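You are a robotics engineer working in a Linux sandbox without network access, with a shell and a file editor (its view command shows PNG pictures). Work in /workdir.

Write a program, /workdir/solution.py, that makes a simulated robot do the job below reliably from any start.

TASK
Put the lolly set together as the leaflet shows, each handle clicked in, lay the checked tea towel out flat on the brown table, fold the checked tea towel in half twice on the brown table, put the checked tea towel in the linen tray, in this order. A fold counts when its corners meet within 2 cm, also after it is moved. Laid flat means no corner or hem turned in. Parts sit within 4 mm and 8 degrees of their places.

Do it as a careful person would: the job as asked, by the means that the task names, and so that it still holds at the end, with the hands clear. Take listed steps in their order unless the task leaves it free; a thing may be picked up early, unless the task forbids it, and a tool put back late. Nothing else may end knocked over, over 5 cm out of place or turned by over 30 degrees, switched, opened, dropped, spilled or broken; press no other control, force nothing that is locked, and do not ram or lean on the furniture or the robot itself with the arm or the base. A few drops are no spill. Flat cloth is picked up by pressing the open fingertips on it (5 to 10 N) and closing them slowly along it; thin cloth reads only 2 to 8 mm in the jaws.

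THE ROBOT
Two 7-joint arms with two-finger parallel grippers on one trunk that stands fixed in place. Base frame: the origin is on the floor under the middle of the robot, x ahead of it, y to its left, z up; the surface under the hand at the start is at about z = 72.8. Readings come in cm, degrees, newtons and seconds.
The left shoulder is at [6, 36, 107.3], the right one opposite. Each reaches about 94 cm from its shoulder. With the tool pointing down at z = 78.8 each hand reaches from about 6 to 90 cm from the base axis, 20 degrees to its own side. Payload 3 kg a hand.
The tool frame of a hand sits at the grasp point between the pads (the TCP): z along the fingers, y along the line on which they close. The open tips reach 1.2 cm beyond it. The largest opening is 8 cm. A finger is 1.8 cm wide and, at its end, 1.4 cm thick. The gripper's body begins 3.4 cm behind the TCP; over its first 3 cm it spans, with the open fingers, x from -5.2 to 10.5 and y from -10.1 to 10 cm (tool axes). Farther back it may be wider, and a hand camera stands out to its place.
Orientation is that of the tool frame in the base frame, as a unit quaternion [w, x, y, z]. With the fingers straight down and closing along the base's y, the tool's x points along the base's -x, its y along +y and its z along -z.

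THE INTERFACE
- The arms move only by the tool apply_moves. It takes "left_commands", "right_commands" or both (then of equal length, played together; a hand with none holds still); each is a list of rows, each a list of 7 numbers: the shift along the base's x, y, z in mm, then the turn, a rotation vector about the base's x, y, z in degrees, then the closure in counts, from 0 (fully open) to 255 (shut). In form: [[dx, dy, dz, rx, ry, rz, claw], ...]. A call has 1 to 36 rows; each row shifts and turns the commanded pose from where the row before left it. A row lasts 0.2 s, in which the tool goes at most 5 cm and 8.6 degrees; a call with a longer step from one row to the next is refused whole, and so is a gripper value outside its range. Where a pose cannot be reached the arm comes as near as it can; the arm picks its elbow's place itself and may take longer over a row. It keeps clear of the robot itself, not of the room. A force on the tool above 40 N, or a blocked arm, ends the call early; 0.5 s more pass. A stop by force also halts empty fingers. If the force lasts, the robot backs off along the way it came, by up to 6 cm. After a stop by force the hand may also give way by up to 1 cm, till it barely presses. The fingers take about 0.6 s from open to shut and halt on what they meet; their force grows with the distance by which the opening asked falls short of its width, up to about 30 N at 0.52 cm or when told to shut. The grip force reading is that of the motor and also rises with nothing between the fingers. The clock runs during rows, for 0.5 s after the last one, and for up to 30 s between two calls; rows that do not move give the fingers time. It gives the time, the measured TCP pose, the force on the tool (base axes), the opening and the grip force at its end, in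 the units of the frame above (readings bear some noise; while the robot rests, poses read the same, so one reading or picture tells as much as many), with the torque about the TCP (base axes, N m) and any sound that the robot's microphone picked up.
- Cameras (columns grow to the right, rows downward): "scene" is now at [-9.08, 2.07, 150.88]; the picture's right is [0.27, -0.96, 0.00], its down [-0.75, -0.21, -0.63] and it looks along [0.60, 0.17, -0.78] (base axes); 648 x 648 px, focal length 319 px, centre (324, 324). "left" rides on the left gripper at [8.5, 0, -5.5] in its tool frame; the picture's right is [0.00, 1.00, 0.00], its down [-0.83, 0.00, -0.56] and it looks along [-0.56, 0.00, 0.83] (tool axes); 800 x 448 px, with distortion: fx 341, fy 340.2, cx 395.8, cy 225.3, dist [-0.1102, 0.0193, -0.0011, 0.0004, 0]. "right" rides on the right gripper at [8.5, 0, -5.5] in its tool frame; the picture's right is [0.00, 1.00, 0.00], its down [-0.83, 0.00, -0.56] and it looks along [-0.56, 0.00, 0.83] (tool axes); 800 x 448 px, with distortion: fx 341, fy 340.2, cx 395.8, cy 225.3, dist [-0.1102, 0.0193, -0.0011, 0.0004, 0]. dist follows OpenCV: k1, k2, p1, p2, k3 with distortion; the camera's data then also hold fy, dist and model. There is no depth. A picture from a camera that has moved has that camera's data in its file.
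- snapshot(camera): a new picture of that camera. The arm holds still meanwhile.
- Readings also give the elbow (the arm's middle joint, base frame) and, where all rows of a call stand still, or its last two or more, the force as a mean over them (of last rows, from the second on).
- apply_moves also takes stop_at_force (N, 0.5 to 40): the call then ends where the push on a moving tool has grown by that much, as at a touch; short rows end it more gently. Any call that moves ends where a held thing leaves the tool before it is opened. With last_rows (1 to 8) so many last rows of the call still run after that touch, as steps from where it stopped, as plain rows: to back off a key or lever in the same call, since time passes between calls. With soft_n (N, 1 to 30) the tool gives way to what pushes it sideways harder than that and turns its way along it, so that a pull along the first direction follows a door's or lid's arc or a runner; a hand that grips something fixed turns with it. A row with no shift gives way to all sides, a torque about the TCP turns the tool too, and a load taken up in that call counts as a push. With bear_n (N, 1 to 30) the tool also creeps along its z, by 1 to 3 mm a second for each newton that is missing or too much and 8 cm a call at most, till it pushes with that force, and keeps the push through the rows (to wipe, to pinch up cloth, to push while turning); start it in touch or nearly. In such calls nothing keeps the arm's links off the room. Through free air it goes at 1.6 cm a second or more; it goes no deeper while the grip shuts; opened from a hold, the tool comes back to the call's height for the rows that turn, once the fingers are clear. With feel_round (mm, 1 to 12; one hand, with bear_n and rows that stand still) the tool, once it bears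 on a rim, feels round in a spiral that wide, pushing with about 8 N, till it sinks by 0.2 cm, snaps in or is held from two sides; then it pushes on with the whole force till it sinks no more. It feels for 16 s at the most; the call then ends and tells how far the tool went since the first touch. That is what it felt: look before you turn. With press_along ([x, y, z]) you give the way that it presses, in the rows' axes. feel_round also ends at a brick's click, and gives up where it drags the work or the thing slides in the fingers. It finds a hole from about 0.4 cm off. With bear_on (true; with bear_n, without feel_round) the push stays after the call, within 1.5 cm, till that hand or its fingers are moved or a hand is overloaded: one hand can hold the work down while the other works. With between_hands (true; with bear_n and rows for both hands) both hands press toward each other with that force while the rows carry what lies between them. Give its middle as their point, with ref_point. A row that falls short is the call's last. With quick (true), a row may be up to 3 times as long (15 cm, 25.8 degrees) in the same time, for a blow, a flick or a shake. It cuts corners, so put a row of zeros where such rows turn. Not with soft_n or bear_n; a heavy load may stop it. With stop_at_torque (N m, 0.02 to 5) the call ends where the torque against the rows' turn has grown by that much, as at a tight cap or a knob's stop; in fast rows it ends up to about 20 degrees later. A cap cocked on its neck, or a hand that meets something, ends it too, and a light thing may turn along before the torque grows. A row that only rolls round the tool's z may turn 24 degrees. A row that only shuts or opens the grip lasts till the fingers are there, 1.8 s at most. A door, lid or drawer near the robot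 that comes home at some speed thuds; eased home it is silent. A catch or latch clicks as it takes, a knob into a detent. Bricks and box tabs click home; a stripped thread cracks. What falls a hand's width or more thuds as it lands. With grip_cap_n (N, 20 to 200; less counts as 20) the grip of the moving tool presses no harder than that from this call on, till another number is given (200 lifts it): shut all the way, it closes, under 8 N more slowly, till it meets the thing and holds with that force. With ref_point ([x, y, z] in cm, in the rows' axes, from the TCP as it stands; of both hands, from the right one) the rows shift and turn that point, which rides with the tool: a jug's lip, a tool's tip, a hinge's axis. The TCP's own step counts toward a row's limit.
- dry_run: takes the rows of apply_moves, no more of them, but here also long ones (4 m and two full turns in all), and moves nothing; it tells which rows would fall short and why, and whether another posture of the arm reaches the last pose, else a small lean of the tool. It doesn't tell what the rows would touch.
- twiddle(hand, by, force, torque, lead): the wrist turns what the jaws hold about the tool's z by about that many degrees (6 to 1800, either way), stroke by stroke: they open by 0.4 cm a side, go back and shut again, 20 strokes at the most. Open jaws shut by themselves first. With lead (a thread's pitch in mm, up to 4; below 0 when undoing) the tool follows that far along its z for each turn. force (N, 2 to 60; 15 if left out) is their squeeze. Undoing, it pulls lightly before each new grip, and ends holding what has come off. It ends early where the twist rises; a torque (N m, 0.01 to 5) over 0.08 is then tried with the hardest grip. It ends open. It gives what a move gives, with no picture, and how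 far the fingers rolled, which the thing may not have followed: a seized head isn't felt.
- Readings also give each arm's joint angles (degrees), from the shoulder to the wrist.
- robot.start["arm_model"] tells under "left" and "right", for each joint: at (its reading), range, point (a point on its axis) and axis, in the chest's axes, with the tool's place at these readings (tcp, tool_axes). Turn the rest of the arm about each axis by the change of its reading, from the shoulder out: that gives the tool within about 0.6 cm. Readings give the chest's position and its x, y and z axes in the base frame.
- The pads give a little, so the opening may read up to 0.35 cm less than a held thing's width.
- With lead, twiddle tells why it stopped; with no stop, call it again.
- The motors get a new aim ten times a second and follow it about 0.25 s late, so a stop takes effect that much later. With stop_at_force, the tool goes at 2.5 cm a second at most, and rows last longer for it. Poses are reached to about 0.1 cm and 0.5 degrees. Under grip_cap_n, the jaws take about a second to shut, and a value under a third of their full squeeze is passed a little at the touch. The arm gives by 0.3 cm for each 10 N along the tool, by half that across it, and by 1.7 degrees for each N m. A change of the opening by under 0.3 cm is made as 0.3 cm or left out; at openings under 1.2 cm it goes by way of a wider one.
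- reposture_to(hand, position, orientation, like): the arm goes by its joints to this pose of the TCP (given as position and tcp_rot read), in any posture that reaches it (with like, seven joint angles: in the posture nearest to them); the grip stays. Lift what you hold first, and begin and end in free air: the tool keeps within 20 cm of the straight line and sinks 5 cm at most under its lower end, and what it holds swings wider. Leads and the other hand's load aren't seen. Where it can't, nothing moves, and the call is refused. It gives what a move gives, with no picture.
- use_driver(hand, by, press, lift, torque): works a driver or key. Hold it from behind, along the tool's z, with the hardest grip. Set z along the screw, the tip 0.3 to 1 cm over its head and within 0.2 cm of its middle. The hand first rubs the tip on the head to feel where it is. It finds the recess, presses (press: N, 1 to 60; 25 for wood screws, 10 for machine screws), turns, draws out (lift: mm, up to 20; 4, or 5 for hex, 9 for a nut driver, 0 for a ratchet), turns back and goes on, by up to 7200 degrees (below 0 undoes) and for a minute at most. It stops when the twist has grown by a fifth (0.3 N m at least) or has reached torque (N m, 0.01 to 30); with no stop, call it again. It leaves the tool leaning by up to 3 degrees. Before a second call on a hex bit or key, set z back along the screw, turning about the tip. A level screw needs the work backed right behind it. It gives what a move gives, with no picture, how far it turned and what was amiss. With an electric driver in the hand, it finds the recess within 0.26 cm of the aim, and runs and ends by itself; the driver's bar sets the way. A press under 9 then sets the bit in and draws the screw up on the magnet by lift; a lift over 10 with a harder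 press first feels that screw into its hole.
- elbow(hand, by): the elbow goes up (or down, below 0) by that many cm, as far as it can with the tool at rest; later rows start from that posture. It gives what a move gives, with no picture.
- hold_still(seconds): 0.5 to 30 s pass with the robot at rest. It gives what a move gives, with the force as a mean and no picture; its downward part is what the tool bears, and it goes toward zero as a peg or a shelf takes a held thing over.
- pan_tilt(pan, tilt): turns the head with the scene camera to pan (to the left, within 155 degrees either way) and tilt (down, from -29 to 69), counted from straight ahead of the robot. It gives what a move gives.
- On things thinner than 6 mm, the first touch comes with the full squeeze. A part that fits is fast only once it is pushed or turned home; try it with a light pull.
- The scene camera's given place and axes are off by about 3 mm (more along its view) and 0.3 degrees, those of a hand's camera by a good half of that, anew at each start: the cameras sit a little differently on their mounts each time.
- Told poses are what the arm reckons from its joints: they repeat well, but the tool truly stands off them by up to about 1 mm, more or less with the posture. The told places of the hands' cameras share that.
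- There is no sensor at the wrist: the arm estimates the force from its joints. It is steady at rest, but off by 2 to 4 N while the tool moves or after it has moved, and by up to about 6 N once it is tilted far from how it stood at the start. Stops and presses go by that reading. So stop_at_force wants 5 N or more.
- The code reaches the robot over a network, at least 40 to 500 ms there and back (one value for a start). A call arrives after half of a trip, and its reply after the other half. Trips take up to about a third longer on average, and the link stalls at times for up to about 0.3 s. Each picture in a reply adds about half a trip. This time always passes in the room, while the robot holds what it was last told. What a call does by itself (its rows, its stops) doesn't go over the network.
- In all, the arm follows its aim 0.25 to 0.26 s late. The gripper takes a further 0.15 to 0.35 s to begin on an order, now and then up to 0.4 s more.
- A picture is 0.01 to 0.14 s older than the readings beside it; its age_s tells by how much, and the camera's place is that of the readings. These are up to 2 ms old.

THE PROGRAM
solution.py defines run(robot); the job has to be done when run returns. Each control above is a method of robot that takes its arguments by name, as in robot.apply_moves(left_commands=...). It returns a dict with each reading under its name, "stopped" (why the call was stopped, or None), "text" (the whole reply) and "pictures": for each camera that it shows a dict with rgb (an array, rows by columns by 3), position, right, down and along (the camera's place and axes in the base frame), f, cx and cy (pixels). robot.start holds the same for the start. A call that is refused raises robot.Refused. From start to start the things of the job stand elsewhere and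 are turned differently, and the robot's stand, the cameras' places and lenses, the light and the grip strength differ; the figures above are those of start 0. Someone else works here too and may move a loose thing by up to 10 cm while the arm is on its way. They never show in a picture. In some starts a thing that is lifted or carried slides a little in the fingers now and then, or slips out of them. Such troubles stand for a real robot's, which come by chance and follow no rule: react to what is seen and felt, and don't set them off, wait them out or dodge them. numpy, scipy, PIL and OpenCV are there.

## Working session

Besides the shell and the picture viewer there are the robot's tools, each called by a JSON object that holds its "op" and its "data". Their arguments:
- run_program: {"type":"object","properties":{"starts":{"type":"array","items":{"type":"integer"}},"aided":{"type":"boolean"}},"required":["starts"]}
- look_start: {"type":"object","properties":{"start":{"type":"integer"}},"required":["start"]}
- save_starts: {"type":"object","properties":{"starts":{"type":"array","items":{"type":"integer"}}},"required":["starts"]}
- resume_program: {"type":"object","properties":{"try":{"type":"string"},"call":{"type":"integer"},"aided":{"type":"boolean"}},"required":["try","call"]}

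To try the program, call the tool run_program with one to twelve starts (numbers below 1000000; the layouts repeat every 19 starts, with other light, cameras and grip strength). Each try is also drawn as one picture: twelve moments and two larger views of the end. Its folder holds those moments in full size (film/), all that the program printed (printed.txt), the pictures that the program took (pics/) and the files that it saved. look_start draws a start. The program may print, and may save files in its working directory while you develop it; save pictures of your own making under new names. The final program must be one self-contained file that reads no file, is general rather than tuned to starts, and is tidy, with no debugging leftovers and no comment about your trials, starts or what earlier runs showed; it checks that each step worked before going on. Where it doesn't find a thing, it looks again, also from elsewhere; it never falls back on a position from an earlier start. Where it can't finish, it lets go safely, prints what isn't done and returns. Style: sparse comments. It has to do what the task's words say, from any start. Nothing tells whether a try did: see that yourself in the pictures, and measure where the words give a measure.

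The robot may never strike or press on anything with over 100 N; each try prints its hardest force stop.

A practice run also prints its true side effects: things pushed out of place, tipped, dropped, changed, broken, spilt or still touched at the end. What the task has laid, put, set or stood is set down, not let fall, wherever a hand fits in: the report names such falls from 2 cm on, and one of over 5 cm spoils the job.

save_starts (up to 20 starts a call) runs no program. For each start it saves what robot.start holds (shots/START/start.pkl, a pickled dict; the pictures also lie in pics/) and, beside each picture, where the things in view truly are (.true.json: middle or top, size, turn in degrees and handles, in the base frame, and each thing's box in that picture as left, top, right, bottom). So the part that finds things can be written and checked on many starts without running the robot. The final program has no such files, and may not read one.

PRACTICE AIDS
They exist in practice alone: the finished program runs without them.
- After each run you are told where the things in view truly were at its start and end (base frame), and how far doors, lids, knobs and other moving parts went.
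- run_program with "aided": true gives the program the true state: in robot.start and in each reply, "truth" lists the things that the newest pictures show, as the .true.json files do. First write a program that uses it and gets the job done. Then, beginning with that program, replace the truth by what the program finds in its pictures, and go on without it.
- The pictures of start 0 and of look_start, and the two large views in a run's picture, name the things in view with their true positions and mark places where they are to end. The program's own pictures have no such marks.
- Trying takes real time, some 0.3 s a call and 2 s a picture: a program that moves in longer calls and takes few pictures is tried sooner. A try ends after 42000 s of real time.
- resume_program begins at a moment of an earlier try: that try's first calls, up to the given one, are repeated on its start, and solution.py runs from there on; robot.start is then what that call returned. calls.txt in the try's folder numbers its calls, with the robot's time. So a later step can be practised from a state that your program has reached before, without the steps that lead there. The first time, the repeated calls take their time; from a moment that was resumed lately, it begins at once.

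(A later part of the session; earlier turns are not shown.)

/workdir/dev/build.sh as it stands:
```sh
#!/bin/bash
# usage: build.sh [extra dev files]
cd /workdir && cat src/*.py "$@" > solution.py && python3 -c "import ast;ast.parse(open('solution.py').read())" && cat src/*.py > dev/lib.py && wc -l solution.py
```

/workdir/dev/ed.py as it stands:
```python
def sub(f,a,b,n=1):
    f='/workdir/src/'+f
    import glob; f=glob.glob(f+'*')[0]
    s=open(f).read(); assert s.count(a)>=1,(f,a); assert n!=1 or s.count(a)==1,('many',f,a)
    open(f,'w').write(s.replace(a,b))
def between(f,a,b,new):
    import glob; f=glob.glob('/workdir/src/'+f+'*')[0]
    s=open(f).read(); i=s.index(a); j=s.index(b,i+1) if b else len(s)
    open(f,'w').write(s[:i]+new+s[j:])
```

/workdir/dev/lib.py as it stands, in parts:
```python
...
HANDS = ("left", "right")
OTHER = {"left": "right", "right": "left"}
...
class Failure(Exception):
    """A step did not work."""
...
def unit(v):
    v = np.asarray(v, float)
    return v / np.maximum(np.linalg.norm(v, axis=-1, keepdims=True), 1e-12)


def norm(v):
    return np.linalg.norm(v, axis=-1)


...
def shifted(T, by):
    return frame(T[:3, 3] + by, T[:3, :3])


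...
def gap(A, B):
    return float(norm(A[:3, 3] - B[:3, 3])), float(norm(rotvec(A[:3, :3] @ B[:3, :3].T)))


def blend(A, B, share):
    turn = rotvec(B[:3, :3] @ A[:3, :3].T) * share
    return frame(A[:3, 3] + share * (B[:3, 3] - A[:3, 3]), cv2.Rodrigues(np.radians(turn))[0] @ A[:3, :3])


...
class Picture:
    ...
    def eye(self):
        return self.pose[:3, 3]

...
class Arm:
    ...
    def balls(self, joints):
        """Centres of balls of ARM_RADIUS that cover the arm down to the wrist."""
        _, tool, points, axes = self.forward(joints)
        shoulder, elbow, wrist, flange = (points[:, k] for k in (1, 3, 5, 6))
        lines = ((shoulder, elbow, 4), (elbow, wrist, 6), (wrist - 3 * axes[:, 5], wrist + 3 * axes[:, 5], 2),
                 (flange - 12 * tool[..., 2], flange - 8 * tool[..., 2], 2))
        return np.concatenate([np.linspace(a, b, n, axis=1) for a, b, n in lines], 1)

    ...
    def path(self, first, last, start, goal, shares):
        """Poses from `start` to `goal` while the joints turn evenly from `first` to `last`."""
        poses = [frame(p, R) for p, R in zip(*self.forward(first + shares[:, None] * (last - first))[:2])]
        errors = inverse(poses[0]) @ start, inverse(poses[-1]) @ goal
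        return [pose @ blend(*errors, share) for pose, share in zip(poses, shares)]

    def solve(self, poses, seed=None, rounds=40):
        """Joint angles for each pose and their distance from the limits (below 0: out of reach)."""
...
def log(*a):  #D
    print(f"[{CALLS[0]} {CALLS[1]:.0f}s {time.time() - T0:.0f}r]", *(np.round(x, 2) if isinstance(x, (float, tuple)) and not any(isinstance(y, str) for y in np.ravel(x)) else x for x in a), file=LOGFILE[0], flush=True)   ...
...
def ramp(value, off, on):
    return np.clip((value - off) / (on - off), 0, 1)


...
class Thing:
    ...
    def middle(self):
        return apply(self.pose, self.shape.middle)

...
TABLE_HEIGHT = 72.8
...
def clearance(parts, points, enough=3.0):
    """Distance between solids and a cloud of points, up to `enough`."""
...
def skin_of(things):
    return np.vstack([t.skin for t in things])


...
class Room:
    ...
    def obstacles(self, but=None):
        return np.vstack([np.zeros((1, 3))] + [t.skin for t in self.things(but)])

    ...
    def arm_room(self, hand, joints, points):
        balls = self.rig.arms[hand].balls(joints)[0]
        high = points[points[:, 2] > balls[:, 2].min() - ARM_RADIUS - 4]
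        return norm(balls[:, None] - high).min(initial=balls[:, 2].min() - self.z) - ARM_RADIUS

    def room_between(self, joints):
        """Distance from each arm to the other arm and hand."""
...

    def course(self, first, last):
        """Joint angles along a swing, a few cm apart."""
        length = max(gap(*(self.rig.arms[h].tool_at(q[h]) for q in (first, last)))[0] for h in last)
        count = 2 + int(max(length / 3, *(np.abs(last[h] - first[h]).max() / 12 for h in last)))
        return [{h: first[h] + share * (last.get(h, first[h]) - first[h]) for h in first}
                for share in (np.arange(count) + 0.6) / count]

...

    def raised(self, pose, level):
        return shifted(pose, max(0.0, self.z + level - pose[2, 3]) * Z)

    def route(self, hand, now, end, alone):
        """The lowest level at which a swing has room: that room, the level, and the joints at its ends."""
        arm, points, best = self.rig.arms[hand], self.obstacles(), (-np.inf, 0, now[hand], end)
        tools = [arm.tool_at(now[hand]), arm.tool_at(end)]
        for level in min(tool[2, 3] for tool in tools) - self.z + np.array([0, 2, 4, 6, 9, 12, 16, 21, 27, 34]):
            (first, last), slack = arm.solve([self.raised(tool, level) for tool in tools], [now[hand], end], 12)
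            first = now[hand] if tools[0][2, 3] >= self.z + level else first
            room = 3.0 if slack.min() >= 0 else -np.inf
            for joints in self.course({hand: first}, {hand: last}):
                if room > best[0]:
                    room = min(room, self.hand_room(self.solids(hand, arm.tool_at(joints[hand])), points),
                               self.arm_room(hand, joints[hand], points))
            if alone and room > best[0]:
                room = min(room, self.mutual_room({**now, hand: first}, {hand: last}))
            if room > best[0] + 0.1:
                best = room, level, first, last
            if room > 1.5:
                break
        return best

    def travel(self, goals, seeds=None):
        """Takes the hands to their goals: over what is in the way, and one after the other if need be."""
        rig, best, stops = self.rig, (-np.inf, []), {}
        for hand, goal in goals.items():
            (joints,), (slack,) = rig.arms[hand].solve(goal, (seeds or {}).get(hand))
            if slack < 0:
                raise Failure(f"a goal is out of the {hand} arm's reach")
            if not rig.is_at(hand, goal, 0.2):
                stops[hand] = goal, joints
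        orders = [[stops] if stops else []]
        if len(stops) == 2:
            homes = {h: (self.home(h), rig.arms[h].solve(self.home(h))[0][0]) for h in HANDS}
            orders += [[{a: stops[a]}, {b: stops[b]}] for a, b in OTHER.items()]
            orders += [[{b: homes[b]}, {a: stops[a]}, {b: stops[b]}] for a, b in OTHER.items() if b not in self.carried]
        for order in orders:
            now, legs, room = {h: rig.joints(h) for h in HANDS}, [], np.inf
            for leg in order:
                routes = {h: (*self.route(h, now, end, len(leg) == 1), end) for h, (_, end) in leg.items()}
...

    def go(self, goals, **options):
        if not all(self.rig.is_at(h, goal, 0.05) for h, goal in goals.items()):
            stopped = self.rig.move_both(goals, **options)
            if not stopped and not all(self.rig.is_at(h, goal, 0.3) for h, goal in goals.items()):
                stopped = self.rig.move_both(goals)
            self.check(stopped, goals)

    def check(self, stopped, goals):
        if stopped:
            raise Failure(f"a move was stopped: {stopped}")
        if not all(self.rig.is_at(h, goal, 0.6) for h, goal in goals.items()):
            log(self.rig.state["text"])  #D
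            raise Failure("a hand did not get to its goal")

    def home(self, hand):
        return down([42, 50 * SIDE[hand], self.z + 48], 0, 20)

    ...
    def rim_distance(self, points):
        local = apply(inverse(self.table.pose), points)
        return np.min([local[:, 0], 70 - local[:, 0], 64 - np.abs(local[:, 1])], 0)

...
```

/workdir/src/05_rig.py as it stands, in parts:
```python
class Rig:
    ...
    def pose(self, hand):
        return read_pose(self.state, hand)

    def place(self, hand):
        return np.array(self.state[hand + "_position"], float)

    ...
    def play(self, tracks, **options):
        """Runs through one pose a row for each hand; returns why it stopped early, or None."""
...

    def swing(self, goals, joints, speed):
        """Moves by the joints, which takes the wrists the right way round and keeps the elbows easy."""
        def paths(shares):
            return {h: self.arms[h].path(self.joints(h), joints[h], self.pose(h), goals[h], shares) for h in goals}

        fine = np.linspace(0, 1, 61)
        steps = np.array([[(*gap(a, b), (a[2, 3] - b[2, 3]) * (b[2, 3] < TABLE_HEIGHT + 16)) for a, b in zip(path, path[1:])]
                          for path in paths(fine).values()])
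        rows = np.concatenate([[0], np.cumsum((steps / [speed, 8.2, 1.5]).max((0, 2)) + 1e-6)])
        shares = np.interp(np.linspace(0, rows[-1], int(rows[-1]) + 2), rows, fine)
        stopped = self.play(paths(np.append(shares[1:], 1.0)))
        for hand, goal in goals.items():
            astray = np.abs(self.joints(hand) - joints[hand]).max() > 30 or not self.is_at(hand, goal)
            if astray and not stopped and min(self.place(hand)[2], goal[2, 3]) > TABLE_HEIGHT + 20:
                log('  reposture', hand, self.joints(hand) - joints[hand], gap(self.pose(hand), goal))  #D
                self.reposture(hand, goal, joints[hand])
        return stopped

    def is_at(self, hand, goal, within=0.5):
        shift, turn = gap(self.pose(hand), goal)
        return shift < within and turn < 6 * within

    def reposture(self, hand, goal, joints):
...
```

```bash
cd /workdir/dev && python3 - <<'E'
from ed import *
between('18',"    def course(","    def go(self",'''    def raised(self, pose, level):
        return shifted(pose, max(0.0, self.z + level - pose[2, 3]) * Z)

    def ways(self, hand, start, goal):
        """Ways from one pose with its joints to another, which rise over what stands between.

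        The tool turns as evenly turning joints would turn it. With a part in the hand, the ways that
        keep it low and far from the table's rim come first.
        """
        arm, relief, shares = self.rig.arms[hand], self.relief(), np.linspace(0, 1, 41)
        poses = np.array(arm.path(start[1], goal[1], start[0], goal[0], shares))
        solids = self.solids(hand, np.eye(4))
        cloud = np.unique(skin_of(solids).round(), axis=0) @ poses[:, :3, :3].transpose(0, 2, 1)
        tracks, (a, b), found = [poses[:, :3, 3]], poses[[0, -1], :3, 3], []
        if hand in self.carried:
            for bulge, (early, late) in itertools.product((0, 7, -7, 14, -14, 21, -21), ((0, 1), (0, 0.5), (0.5, 1))):
                s = ramp(shares, early, late)[:, None]
                tracks.append(a + s * (b - a) + bulge * np.sin(np.pi * s) * unit(np.cross(b - a, Z)))
        for track, extra in itertools.product(tracks, (0, 8, 18)):
            points = track[:, None] + cloud
            lift = (self.z + relief(points) - points[..., 2]).max(1) + extra + 1.5 * (hand not in self.carried) * np.sin(np.pi * shares)
            lift = ndimage.maximum_filter1d(np.maximum(lift, 0), 3)
            track = track + (lift - 50 * np.abs(shares[:, None] - shares)).max(1, keepdims=True) * Z
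            load = track + poses[:, :3, :3] @ solids[-1].middle
            risk = load[:, 2] + 0.7 * np.maximum(18 - self.rim_distance(load), 0)
            found.append((risk.max() + risk.mean() + 0.04 * norm(np.diff(load, axis=0)).sum() + 0.1 * extra, track))
        steps = np.clip(np.arange(-4, len(shares) + 4), 0, len(shares) - 1)
        for _, track in sorted(found, key=lambda way: way[0]):
            way = poses[steps]
            way[:, :3, 3] = np.vstack([np.linspace(a, track[0], 5)[:-1], track, np.linspace(track[-1], b, 5)[1:]])
            joints, slack = arm.solve(way, start[1] + shares[steps, None] * (goal[1] - start[1]), 12)
            if slack.min() >= 0:
                yield way, joints

    def mutual_room(self, now, ways):
        room = 3.0
        for k in range(1, len(next(iter(ways.values()))[0]), 2):
            tools, joints = ({h: ways[h][part][k] if h in ways else now[h][part] for h in HANDS} for part in (0, 1))
            room = min(room, self.room_between(joints))
            if gap(*tools.values())[0] < 40:
                room = clearance(self.solids("left", tools["left"]), skin_of(self.solids("right", tools["right"])), room)
        return room

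    def route(self, now, goals):
        """The first ways to the goals on which the arms have room, and that room."""
        points, chosen, least = self.obstacles(), {}, np.inf
        for hand in sorted(goals, key=lambda h: h not in self.carried):
            best = -np.inf, None
            for way in itertools.islice(self.ways(hand, now[hand], goals[hand]), 30):
                room = min(self.arm_room(hand, joints, points) + 1.0 * (k < 6 or k > 42) for k, joints in enumerate(way[1]))
                if room > best[0] and len(chosen) + 1 == len(goals):
                    room = min(room, self.mutual_room(now, {**chosen, hand: way}))
                if room > best[0] + 0.2:
                    best = room, way
                if room > 1.2:
                    break
            if best[1] is None:
                return best
            least, chosen[hand] = min(least, best[0]), best[1]
        return least, chosen

    def travel(self, goals, seeds=None):
        """Takes the hands to their goals, one after the other if need be."""
        rig, best, stops = self.rig, (-np.inf, []), {}
        for hand, goal in goals.items():
            (joints,), (slack,) = rig.arms[hand].solve(goal, (seeds or {}).get(hand))
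            if slack < 0:
                raise Failure(f"a goal is out of the {hand} arm's reach")
            if not rig.is_at(hand, goal, 0.2):
                stops[hand] = goal, joints
        homes = {h: (self.home(h), rig.arms[h].solve(self.home(h))[0][0]) for h in stops if h not in self.carried}
        orders = [[stops] if stops else []]
        if len(stops) == 2:
            orders += [[{a: stops[a]}, {b: stops[b]}] for a, b in OTHER.items()]
            orders += [[{b: homes[b]}, {a: stops[a]}, {b: stops[b]}] for a, b in OTHER.items() if b in homes]
        elif homes:
            orders.append([homes, stops])
        for order in orders:
            now, legs, room = {h: (rig.pose(h), rig.joints(h)) for h in HANDS}, [], np.inf
            for leg in order:
                free, ways = self.route(now, leg)
                now, legs, room = {**now, **leg}, legs + [ways], min(room, free)
            if room > best[0] + 0.3:
                best = room, legs
            if room > 1.0:
                break
        log("travel", list(goals), round(best[0], 1), [list(w) for w in best[1]]) if best[0] < 1.2 or len(best[1]) > 1 else 0  #D
        if best[0] < 0.3:
            raise Failure("there is no clear way for the arms")
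        for ways in best[1]:
            [log("    high", h, *(round(f([self.solids(h, t)[-1].middle[2] - self.z for t in ways[h][0]]), 1) for f in (np.mean, np.max))) for h in ways if h in self.carried]  #D
            self.check(rig.swing(ways, 2.5 if set(ways) & set(self.carried) else 4.6), {h: way[0][-1] for h, way in ways.items()})

''')
between('05',"    def swing(self","    def is_at",'''    def swing(self, ways, speed):
        """Follows each hand's poses, slowly where it sinks near the table, and ends in the posture of its last joints."""
        steps = np.array([[(*gap(a, b), (a[2, 3] - b[2, 3]) * (b[2, 3] < TABLE_HEIGHT + 16)) for a, b in zip(poses, poses[1:])]
                          for poses, _ in ways.values()])
        rows = np.concatenate([[0], np.cumsum((steps / [speed, 8.2, 1.5]).max((0, 2)) + 1e-6)])
        marks = np.interp(np.linspace(0, rows[-1], int(rows[-1]) + 2)[1:-1], rows, np.arange(len(rows)))
        stopped = self.play({h: [blend(*poses[int(m):int(m) + 2], m % 1) for m in marks] + [poses[-1]] * 2
                             for h, (poses, _) in ways.items()})
        for hand, (poses, joints) in ways.items():
            drift = norm(np.diff(self.arms[hand].balls([self.joints(hand), joints[-1]]), axis=0)).max()
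            if drift > 8:  #D
                log("  drift", hand, round(drift), self.joints(hand) - joints[-1], round(poses[-1][2, 3]))  #D
            if (drift > 12 or not self.is_at(hand, poses[-1])) and not stopped and self.place(hand)[2] > TABLE_HEIGHT + 20:
                self.reposture(hand, poses[-1], joints[-1])
        return stopped

''')
sub('18',"for track, extra in itertools.product(tracks, (0, 8, 18)):","for track, spare in itertools.product(tracks, (0, 8, 18)):")
sub('18',".max(1) + extra + 1.5",".max(1) + spare + 1.5")
sub('18',"+ 0.1 * extra, track","+ 0.1 * spare, track")
E
./build.sh; OMP_NUM_THREADS=1 timeout 550 python3 m9.py 0 1 4 10; grep -h travel /tmp/f{0,1,4,10}.txt | head
```

```text
2023 solution.py
0 7 446s rep 2 cpu 49 costs 0.45 0.45 0.72 0.0 0.24 0.64 0.84
   meet 6/24 5/25 6/24 6/26 6/24 6/26 9/31 8/26 9/31 9/25 9/31 9/25 10/24 9/25
   high 10 9 10 12 8 10 9 8 10 9 10 15 9 10 15 10 10 15 10 12 13  room -0.99  slide stand [55.79 -8.56 74.77] [ 56.26 -27.03  72.67] [18.11  0.  ]
1 7 487s rep 0 cpu 63 costs 0.45 0.8 0.65 0.0 0.01 0.13 0.84
   meet 6/20 5/21 7/23 6/22 7/23 5/18 8/33 8/34 7/34 7/31 7/32 7/31 7/33 7/32
   high 10 8 10 10 10 10 10 8 14 9 10 15 7 7 15 9 7 15 7 10 12  room -0.31  slide stand [ 57.63 -32.23  75.06] [ 52.03 -44.3   72.96] [12.65  0.  ]
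4 2 176s rep 0 cpu 21 costs 0.65 0.65 0.85 [2: there is no clear way for the arms] RECOVER there is no clear way for the arms
   meet 6/34 5/32 8/21 6/29 8/24 5/33
   high 10 8 10 11 10 10 9 11  room -0.99
10 7 457s rep 0 cpu 59 costs 0.45 0.45 0.45 0.0 0.17 0.0 0.79 [5: a handle has to be put down where there is more room]
   meet 6/20 5/23 6/18 5/23 6/20 5/21 7/24 7/21 13/24 7/22 7/30 7/22 5/24 5/25
   high 8 8 10 9 9 10 8 7 10 8 7 15 13 13 15 7 7 8 15 5 8 13  room 26.4
[0 174s 66r] travel ['right', 'left'] -inf []
[0 176s 68r] travel ['right', 'left'] -inf []
```

```bash
cd /workdir; ls; ls src dev; wc -l src/*.py; cat src/00_core.py src/01_dev.py src/05_rig.py
```

```text
dev
pics
runs
shots
solution.py
src
start0
dev:
a.png
b.png
build.sh
col.pkl
ctx.py
ed.py
fake.py
hm.py
lay.pkl
lib.py
m1.py
m10.py
m11.py
m2.py
m3.py
m4.py
m5.py
m6.py
m7.py
m8.py
m9.py
mont.py
tools.py
w1.py
w2.py
w3.py
w4.py
x1.py
x2.py
x3.py
x4.py
x5.py
x6.py
xt.py

src:
00_core.py
01_dev.py
05_rig.py
10_vision.py
12_models.py
14_fit.py
16_world.py
18_room.py
20_grasps.py
22_lolly.py
30_cloth.py
32_towel.py
90_run.py
   269 src/00_core.py
    32 src/01_dev.py
   132 src/05_rig.py
   169 src/10_vision.py
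    74 src/12_models.py
    90 src/14_fit.py
   206 src/16_world.py
   287 src/18_room.py
    85 src/20_grasps.py
   417 src/22_lolly.py
    60 src/30_cloth.py
   192 src/32_towel.py
    10 src/90_run.py
  2023 total
"""Assembles the lolly set, then spreads the tea towel, folds it twice and lays it in the tray.

Lengths are in cm and angles in degrees; poses are 4x4 matrices in the base frame.
"""
import itertools

import cv2
import numpy as np
from scipy import ndimage, optimize
from scipy.spatial import ConvexHull, cKDTree
from scipy.spatial.transform import Rotation

HANDS = ("left", "right")
OTHER = {"left": "right", "right": "left"}
SIDE = {"left": 1.0, "right": -1.0}
X, Y, Z = np.eye(3)
OPEN = 8.0
TIP = 1.2
ARM_RADIUS = 7.0


class Failure(Exception):
    """A step did not work."""


# ---------------------------------------------------------------- geometry

def unit(v):
    v = np.asarray(v, float)
    return v / np.maximum(np.linalg.norm(v, axis=-1, keepdims=True), 1e-12)


def norm(v):
    return np.linalg.norm(v, axis=-1)


def heading(degrees):
    return np.array([np.cos(np.radians(degrees)), np.sin(np.radians(degrees)), 0.0])


def bearing(v):
    return float(np.degrees(np.arctan2(v[1], v[0])))


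def wrap(degrees, period=360.0):
    return (degrees + period / 2) % period - period / 2


def angle_between(a, b):
    return float(np.degrees(np.arccos(np.clip(unit(a) @ unit(b), -1, 1))))


def at_height(p, z):
    return np.array([p[0], p[1], z], float)


def rot(axis, degrees):
    return cv2.Rodrigues(unit(axis) * np.radians(degrees))[0]


def rotvec(R):
    return Rotation.from_matrix(R).as_rotvec(degrees=True)


def frame(p=(0, 0, 0), R=None):
    T = np.eye(4)
    T[:3, 3] = p
    if R is not None:
        T[:3, :3] = R
    return T


def inverse(T):
    return frame(-T[:3, :3].T @ T[:3, 3], T[:3, :3].T)


def apply(T, points):
    return np.asarray(points, float) @ T[:3, :3].T + T[:3, 3]


def shifted(T, by):
    return frame(T[:3, 3] + by, T[:3, :3])


def backed(T, by):
    return shifted(T, -by * T[:3, 2])


def twist(v):
    """Small motion from three shifts and a rotation vector."""
    return frame(v[:3], cv2.Rodrigues(np.radians(np.asarray(v[3:6], float)))[0])


def aim(p, along, x_side):
    """Frame at p whose z points along `along`, with its x toward `x_side`."""
    z = unit(along)
    y = unit(np.cross(z, x_side))
    return frame(p, np.column_stack([np.cross(y, z), y, z]))


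def down(p, yaw=0.0, lean=0.0):
    """Tool pointing down with its camera at the back of `yaw`; `lean` swings the tips forward."""
    ahead = heading(yaw)
    c, s = np.cos(np.radians(lean)), np.sin(np.radians(lean))
    return aim(p, s * ahead - c * Z, -c * ahead - s * Z)


def gap(A, B):
    return float(norm(A[:3, 3] - B[:3, 3])), float(norm(rotvec(A[:3, :3] @ B[:3, :3].T)))


def blend(A, B, share):
    turn = rotvec(B[:3, :3] @ A[:3, :3].T) * share
    return frame(A[:3, 3] + share * (B[:3, 3] - A[:3, 3]), cv2.Rodrigues(np.radians(turn))[0] @ A[:3, :3])


# ---------------------------------------------------------------- pictures

class Picture:
    def __init__(self, data, camera):
        self.rgb = np.ascontiguousarray(data["rgb"])
        self.camera, self.tool, self.opening = camera, None, OPEN
        self.told = aim(data["position"], data["along"], data["right"])
        self.pose = self.told
        self.focal = np.array([data["f"], data.get("fy", data["f"])], float)
        self.centre = np.array([data["cx"], data["cy"]], float) - 0.5
        self.dist = np.array(data.get("dist", np.zeros(5)), float)
        self.height, self.width = self.rgb.shape[:2]
        self.cache = {}

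    @property
    def eye(self):
        return self.pose[:3, 3]

    def _distort(self, n):
        k1, k2, p1, p2, _ = self.dist
        x, y = n[..., 0], n[..., 1]
        r2 = np.minimum(x * x + y * y, 4.0)
        gain = 1 + k1 * r2 + k2 * r2 * r2
        return np.stack([x * gain + 2 * p1 * x * y + p2 * (r2 + 2 * x * x),
                         y * gain + p1 * (r2 + 2 * y * y) + 2 * p2 * x * y], -1)

    def depth(self, points):
        return (np.asarray(points, float) - self.eye) @ self.pose[:3, 2]

    def project(self, points):
        local = (np.asarray(points, float) - self.eye) @ self.pose[:3, :3]
        flat = np.clip(local[..., :2] / np.maximum(local[..., 2:], 1e-3), -12, 12)
        return self._distort(flat) * self.focal + self.centre

    def rays(self, pixels):
        seen = (np.asarray(pixels, float) - self.centre) / self.focal
        n = seen.copy()
        for _ in range(12 if self.dist.any() else 0):
            n += seen - self._distort(n)
        return unit(np.concatenate([n, np.ones_like(n[..., :1])], -1) @ self.pose[:3, :3].T)

    def on_plane(self, pixels, point, normal=Z):
        rays = self.rays(pixels)
        return self.eye + rays * (((point - self.eye) @ normal) / (rays @ normal))[..., None]

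    def on_level(self, pixels, z):
        return self.on_plane(pixels, z * Z)

    def inside(self, pixels, margin=0):
        u, v = pixels[..., 0], pixels[..., 1]
        return (u >= margin) & (v >= margin) & (u <= self.width - 1 - margin) & (v <= self.height - 1 - margin)


def sample(image, pixels, mode=cv2.INTER_LINEAR):
    pixels = np.asarray(pixels, np.float32)
    grid = pixels if pixels.ndim == 3 else pixels.reshape(1, -1, 2)
    return cv2.remap(image, grid, None, mode).reshape(pixels.shape[:-1] + image.shape[2:])


def triangulate(eyes, rays):
    """The point nearest to all rays, and its greatest distance from one."""
    across = [np.eye(3) - np.outer(r, r) for r in rays]
    point = np.linalg.lstsq(sum(across), sum(a @ e for a, e in zip(across, eyes)), rcond=None)[0]
    return point, max(norm(a @ (point - e)) for a, e in zip(across, eyes))


# ---------------------------------------------------------------- arms

class Arm:
    """Kinematics of one arm, for choosing poses and postures that it reaches with ease."""

    def __init__(self, start, hand):
        model = start["arm_model"][hand]
        chest = frame(start["chest position"], np.array(start["chest axes"]).T)
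        self.zero = np.array(model["at"], float)
        self.low, self.high = np.array(model["range"], float).T
        self.points = apply(chest, model["point"])
        self.axes = unit(np.array(model["axis"]) @ chest[:3, :3].T)
        self.tool = read_pose(start, hand)
        self.shoulder = self.points[0]
        self.rest = self.zero * [0, 0, 0, 1, 0, 1, 0]
        self.skews = np.array([np.cross(np.eye(3), a) for a in self.axes])

    def forward(self, joints):
        turns = np.radians(np.atleast_2d(joints) - self.zero)
        R, p = np.tile(np.eye(3), (len(turns), 1, 1)), np.zeros((len(turns), 3))
        points, axes = [], []
        for turn, point, axis, K in zip(turns.T[..., None, None], self.points, self.axes, self.skews):
            points.append(R @ point + p)
            axes.append(R @ axis)
            R = R @ (np.eye(3) + np.sin(turn) * K + (1 - np.cos(turn)) * (K @ K))
            p = points[-1] - R @ point
        return R @ self.tool[:3, 3] + p, R @ self.tool[:3, :3], np.stack(points, 1), np.stack(axes, 1)

    def tool_at(self, joints):
        p, R, _, _ = self.forward(joints)
        return frame(p[0], R[0])

    def balls(self, joints):
        """Centres of balls of ARM_RADIUS that cover the arm down to the wrist."""
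        _, tool, points, axes = self.forward(joints)
        shoulder, elbow, wrist, flange = (points[:, k] for k in (1, 3, 5, 6))
        lines = ((shoulder, elbow, 4), (elbow, wrist, 6), (wrist - 3 * axes[:, 5], wrist + 3 * axes[:, 5], 2),
                 (flange - 12 * tool[..., 2], flange - 8 * tool[..., 2], 2))
        return np.concatenate([np.linspace(a, b, n, axis=1) for a, b, n in lines], 1)

    def roll_room(self, joints):
        return min(joints[6] - self.low[6], self.high[6] - joints[6])

    def path(self, first, last, start, goal, shares):
        """Poses from `start` to `goal` while the joints turn evenly from `first` to `last`."""
        poses = [frame(p, R) for p, R in zip(*self.forward(first + shares[:, None] * (last - first))[:2])]
        errors = inverse(poses[0]) @ start, inverse(poses[-1]) @ goal
        return [pose @ blend(*errors, share) for pose, share in zip(poses, shares)]

    def solve(self, poses, seed=None, rounds=40):
        """Joint angles for each pose and their distance from the limits (below 0: out of reach)."""
        poses = np.asarray(poses).reshape(-1, 4, 4)
        if seed is None:
            q = np.tile(self.rest, (len(poses), 1))
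            out = poses[:, :3, 3] - self.shoulder
            q[:, 0] = np.degrees(np.arctan2(out[:, 1], out[:, 0])) * np.sign(self.axes[0, 2])
            _, R, _, axes = self.forward(q)
            quat = Rotation.from_matrix(poses[:, :3, :3] @ R.transpose(0, 2, 1)).as_quat()
            roll = 2 * np.degrees(np.arctan2((quat[:, :3] * axes[:, 6]).sum(1), quat[:, 3]))
            middle = (self.low[6] + self.high[6]) / 2
            q[:, 6] = middle + wrap(roll - middle)
        else:
            q = np.broadcast_to(seed, (len(poses), 7)).astype(float)
        for k in range(rounds + 1):
            p, R, points, axes = self.forward(q)
            turn = Rotation.from_matrix(poses[:, :3, :3] @ R.transpose(0, 2, 1)).as_rotvec()
            error = np.hstack([(poses[:, :3, 3] - p) / 40, turn])
            if k == rounds:
                break
            J = np.concatenate([np.cross(axes, p[:, None] - points) / 40, axes], 2).transpose(0, 2, 1)
            ease = (self.rest - q) * [0, 0, 0.3, 0, 0.03, 0, 0]
            ease += 0.5 * (np.maximum(self.low + 25 - q, 0) - np.maximum(q - self.high + 25, 0))
            ease = np.radians(ease)[..., None] * (k < rounds - 6)
            step = ease + J.transpose(0, 2, 1) @ np.linalg.solve(
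                J @ J.transpose(0, 2, 1) + 0.002 * np.eye(6), error[..., None] - J @ ease)
            step = np.degrees(step[..., 0])
            q = np.clip(q + step / np.maximum(np.abs(step).max(1, keepdims=True) / 20, 1), self.low, self.high)
        slack = np.minimum(q - self.low, self.high - q)
        slack[:, 3] = np.minimum(slack[:, 3], q[:, 3] - 30)
        return q, np.where(norm(error) < 0.004, slack.min(1), -1.0 - 100 * norm(error))


def read_pose(reply, hand):
    w, x, y, z = reply[hand + "_tcp_rot"]
    return frame(reply[hand + "_position"], Rotation.from_quat([x, y, z, w]).as_matrix())


import time, pickle  #D
np.set_printoptions(precision=2, suppress=True, linewidth=220)  #D
T0, CALLS, LOGFILE = time.time(), [0, 0.0], [None]  #D
def log(*a):  #D
    print(f"[{CALLS[0]} {CALLS[1]:.0f}s {time.time() - T0:.0f}r]", *(np.round(x, 2) if isinstance(x, (float, tuple)) and not any(isinstance(y, str) for y in np.ravel(x)) else x for x in a), file=LOGFILE[0], flush=True)  #D
PICS = [0]  #D
def note(kind, **k):  #D
    pickle.dump(dict(k, kind=kind, pic=PICS[0], call=CALLS[0]), open("notes.pkl", "ab"))  #D
def extra(rig):  #D
    return " | ".join(l for l in rig.state["text"].split("\n") if not l.startswith(("left_", "right_", "chest", "head", "clock")) and "joints allow" not in l)  #D
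class Spy:  #D
    def __init__(self, robot):  #D
        self.robot, self.start, self.Refused, self.truth = robot, robot.start, robot.Refused, []  #D
        LOGFILE[0] = open("log.txt", "w")  #D
    def __getattr__(self, name):  #D
        def call(**k):  #D
            CALLS[0] += 1  #D
            r = getattr(self.robot, name)(**k)  #D
            CALLS[1] = r.get("clock", CALLS[1]) or CALLS[1]  #D
            if name == "snapshot":  #D
                PICS[0] += 1  #D
                self.truth = r.get("truth") or []  #D
            return r  #D
        return call  #D
def dump(room, name, **more):  #D
    t = lambda x: None if x is None else (x.shape.name, x.pose)  #D
    pickle.dump(dict({k: t(getattr(room, k)) for k in ("table", "tray", "leaflet", "stand", "block")}, loose=[t(x) for x in room.loose], seated={k: t(x) for k, x in room.seated.items()}, heap=room.heap, errors=room.rig.mount_errors, mounts=room.rig.mounts, start={k: v for k, v in room.rig.robot.start.items() if k not in ('pictures', 'text', 'truth')}, **more), open(name, "wb"))  #D
def tell(rig, text, camera=None):  #D
    camera and rig.look(camera)  #D
    t = [t for t in rig.robot.truth if t["name"] == "checked tea towel"]  #D
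    log(text, *(("| true", " ".join("%.1f,%.1f,%.1f" % tuple(c) for c in t[0]["own_corners"]), t[0]["lies_open"]) if t else ()))  #D
    return np.array(t[0]["own_corners"]) if t else None  #D
class Rig:
    """The robot, driven by absolute poses."""

    def __init__(self, robot):
        self.robot = robot
        self.state = robot.start
        self.arms = {h: Arm(robot.start, h) for h in HANDS}
        self.asked = {h: OPEN for h in HANDS}
        self.mounts = {h: inverse(self.pose(h)) @ self.shoot(h).told for h in HANDS}
        self.mount_errors = {h: np.eye(4) for h in HANDS}

    def pose(self, hand):
        return read_pose(self.state, hand)

    def place(self, hand):
        return np.array(self.state[hand + "_position"], float)

    def opening(self, hand):
        return float(self.state[hand + "_gripper_width"])

    def force(self, hand):
        return np.array(self.state[hand + "_wrist_force"], float)

    def heard(self, *sounds):
        return any(line.startswith("heard") and sound in line for line in self.state["text"].splitlines() for sound in sounds)

    def joints(self, hand):
        return np.array(self.state[hand + "_joint angles"], float)

    def shoot(self, camera):
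        return Picture(self.robot.snapshot(camera=camera)["pictures"][camera], camera)

    def look(self, camera):
        picture = self.shoot(camera)
        if camera in HANDS:
            picture.tool, picture.opening = picture.told @ inverse(self.mounts[camera]), self.opening(camera)
            picture.pose = picture.told @ self.mount_errors[camera]
        return picture

    def row(self, hand, shift=(0, 0, 0), turn=(0, 0, 0)):
        claw = float(np.clip(255 * (1 - self.asked[hand] / OPEN), 0, 255))
        return [*(10.0 * float(s) for s in shift), *map(float, turn), claw]

    def send(self, rows, **options):
        self.state = self.robot.apply_moves(**{h + "_commands": r for h, r in rows.items()}, **options)
        return self.state["stopped"]

    def play(self, tracks, **options):
        """Runs through one pose a row for each hand; returns why it stopped early, or None."""
        count = len(next(iter(tracks.values())))
        for first in range(0, count, 36):
            rows = {}
            for hand, track in tracks.items():
                now, rows[hand] = self.pose(hand), []
                for goal in track[first:first + 36]:
                    shift, turn = goal[:3, 3] - now[:3, 3], rotvec(goal[:3, :3] @ now[:3, :3].T)
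                    share = 1 / max(1, norm(shift) / 4.95, norm(turn) / 8.55)
                    rows[hand].append(self.row(hand, shift * share, turn * share))
                    now = blend(now, goal, share)
            stopped = self.send(rows, **options)
            if stopped:
                return stopped
        return None

    def move_both(self, goals, speed=4.0, turn=8.0, settle=1, **options):
        """Straight moves through each hand's list of poses, in step with each other."""
        ways = {h: [self.pose(h)] + (g if isinstance(g, list) else [g]) for h, g in goals.items()}
        tracks = {h: [] for h in ways}
        for leg in range(len(next(iter(ways.values()))) - 1):
            spans = np.array([gap(way[leg], way[leg + 1]) for way in ways.values()])
            count = max(1, int(np.ceil((spans / [speed, turn]).max())))
            for hand, way in ways.items():
                tracks[hand] += [blend(way[leg], way[leg + 1], (k + 1) / count) for k in range(count)]
        return self.play({h: t + t[-1:] * settle for h, t in tracks.items()}, **options)

    def move(self, hand, goal, **options):
        return self.move_both({hand: goal}, **options)

    def probe(self, hand, goal, speed, force):
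        """Moves toward the goal until something stops the hand twice at one place; tells whether it did."""
        for _ in range(6):
            before = self.place(hand)
            if not self.move(hand, goal, speed=speed, stop_at_force=force):
                return False
            if norm(self.place(hand) - before) < 0.15:
                break
            speed = min(speed, 0.16)
        return True

    def swing(self, ways, speed):
        """Follows each hand's poses, slowly where it sinks near the table, and ends in the posture of its last joints."""
        steps = np.array([[(*gap(a, b), (a[2, 3] - b[2, 3]) * (b[2, 3] < TABLE_HEIGHT + 16)) for a, b in zip(poses, poses[1:])]
                          for poses, _ in ways.values()])
        rows = np.concatenate([[0], np.cumsum((steps / [speed, 8.2, 1.5]).max((0, 2)) + 1e-6)])
        marks = np.interp(np.linspace(0, rows[-1], int(rows[-1]) + 2)[1:-1], rows, np.arange(len(rows)))
        stopped = self.play({h: [blend(*poses[int(m):int(m) + 2], m % 1) for m in marks] + [poses[-1]] * 2
                             for h, (poses, _) in ways.items()})
        for hand, (poses, joints) in ways.items():
            drift = norm(np.diff(self.arms[hand].balls([self.joints(hand), joints[-1]]), axis=0)).max()
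            if drift > 8:  #D
                log("  drift", hand, round(drift), self.joints(hand) - joints[-1], round(poses[-1][2, 3]))  #D
            if (drift > 12 or not self.is_at(hand, poses[-1])) and not stopped and self.place(hand)[2] > TABLE_HEIGHT + 20:
                self.reposture(hand, poses[-1], joints[-1])
        return stopped

    def is_at(self, hand, goal, within=0.5):
        shift, turn = gap(self.pose(hand), goal)
        return shift < within and turn < 6 * within

    def reposture(self, hand, goal, joints):
        x, y, z, w = Rotation.from_matrix(goal[:3, :3]).as_quat().tolist()
        try:
            self.state = self.robot.reposture_to(hand=hand, position=goal[:3, 3].tolist(),
                                                 orientation=[w, x, y, z], like=joints.tolist())
        except self.robot.Refused:
            if not self.is_at(hand, goal):
                raise Failure(f"the {hand} arm finds no way to its goal") from None

    def grip(self, hands, width, wait=1, **options):
        hands = [hands] if isinstance(hands, str) else list(hands)
        for hand in hands:
            self.asked[hand] = width
        self.send({h: [self.row(h)] * (1 + wait) for h in hands}, **options)
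        return self.opening(hands[0])

    def rest(self, seconds=0.5):
        self.state = self.robot.hold_still(seconds=seconds)

    def turn_head(self, pan, tilt):
        self.state = self.robot.pan_tilt(pan=float(pan), tilt=float(tilt))
```

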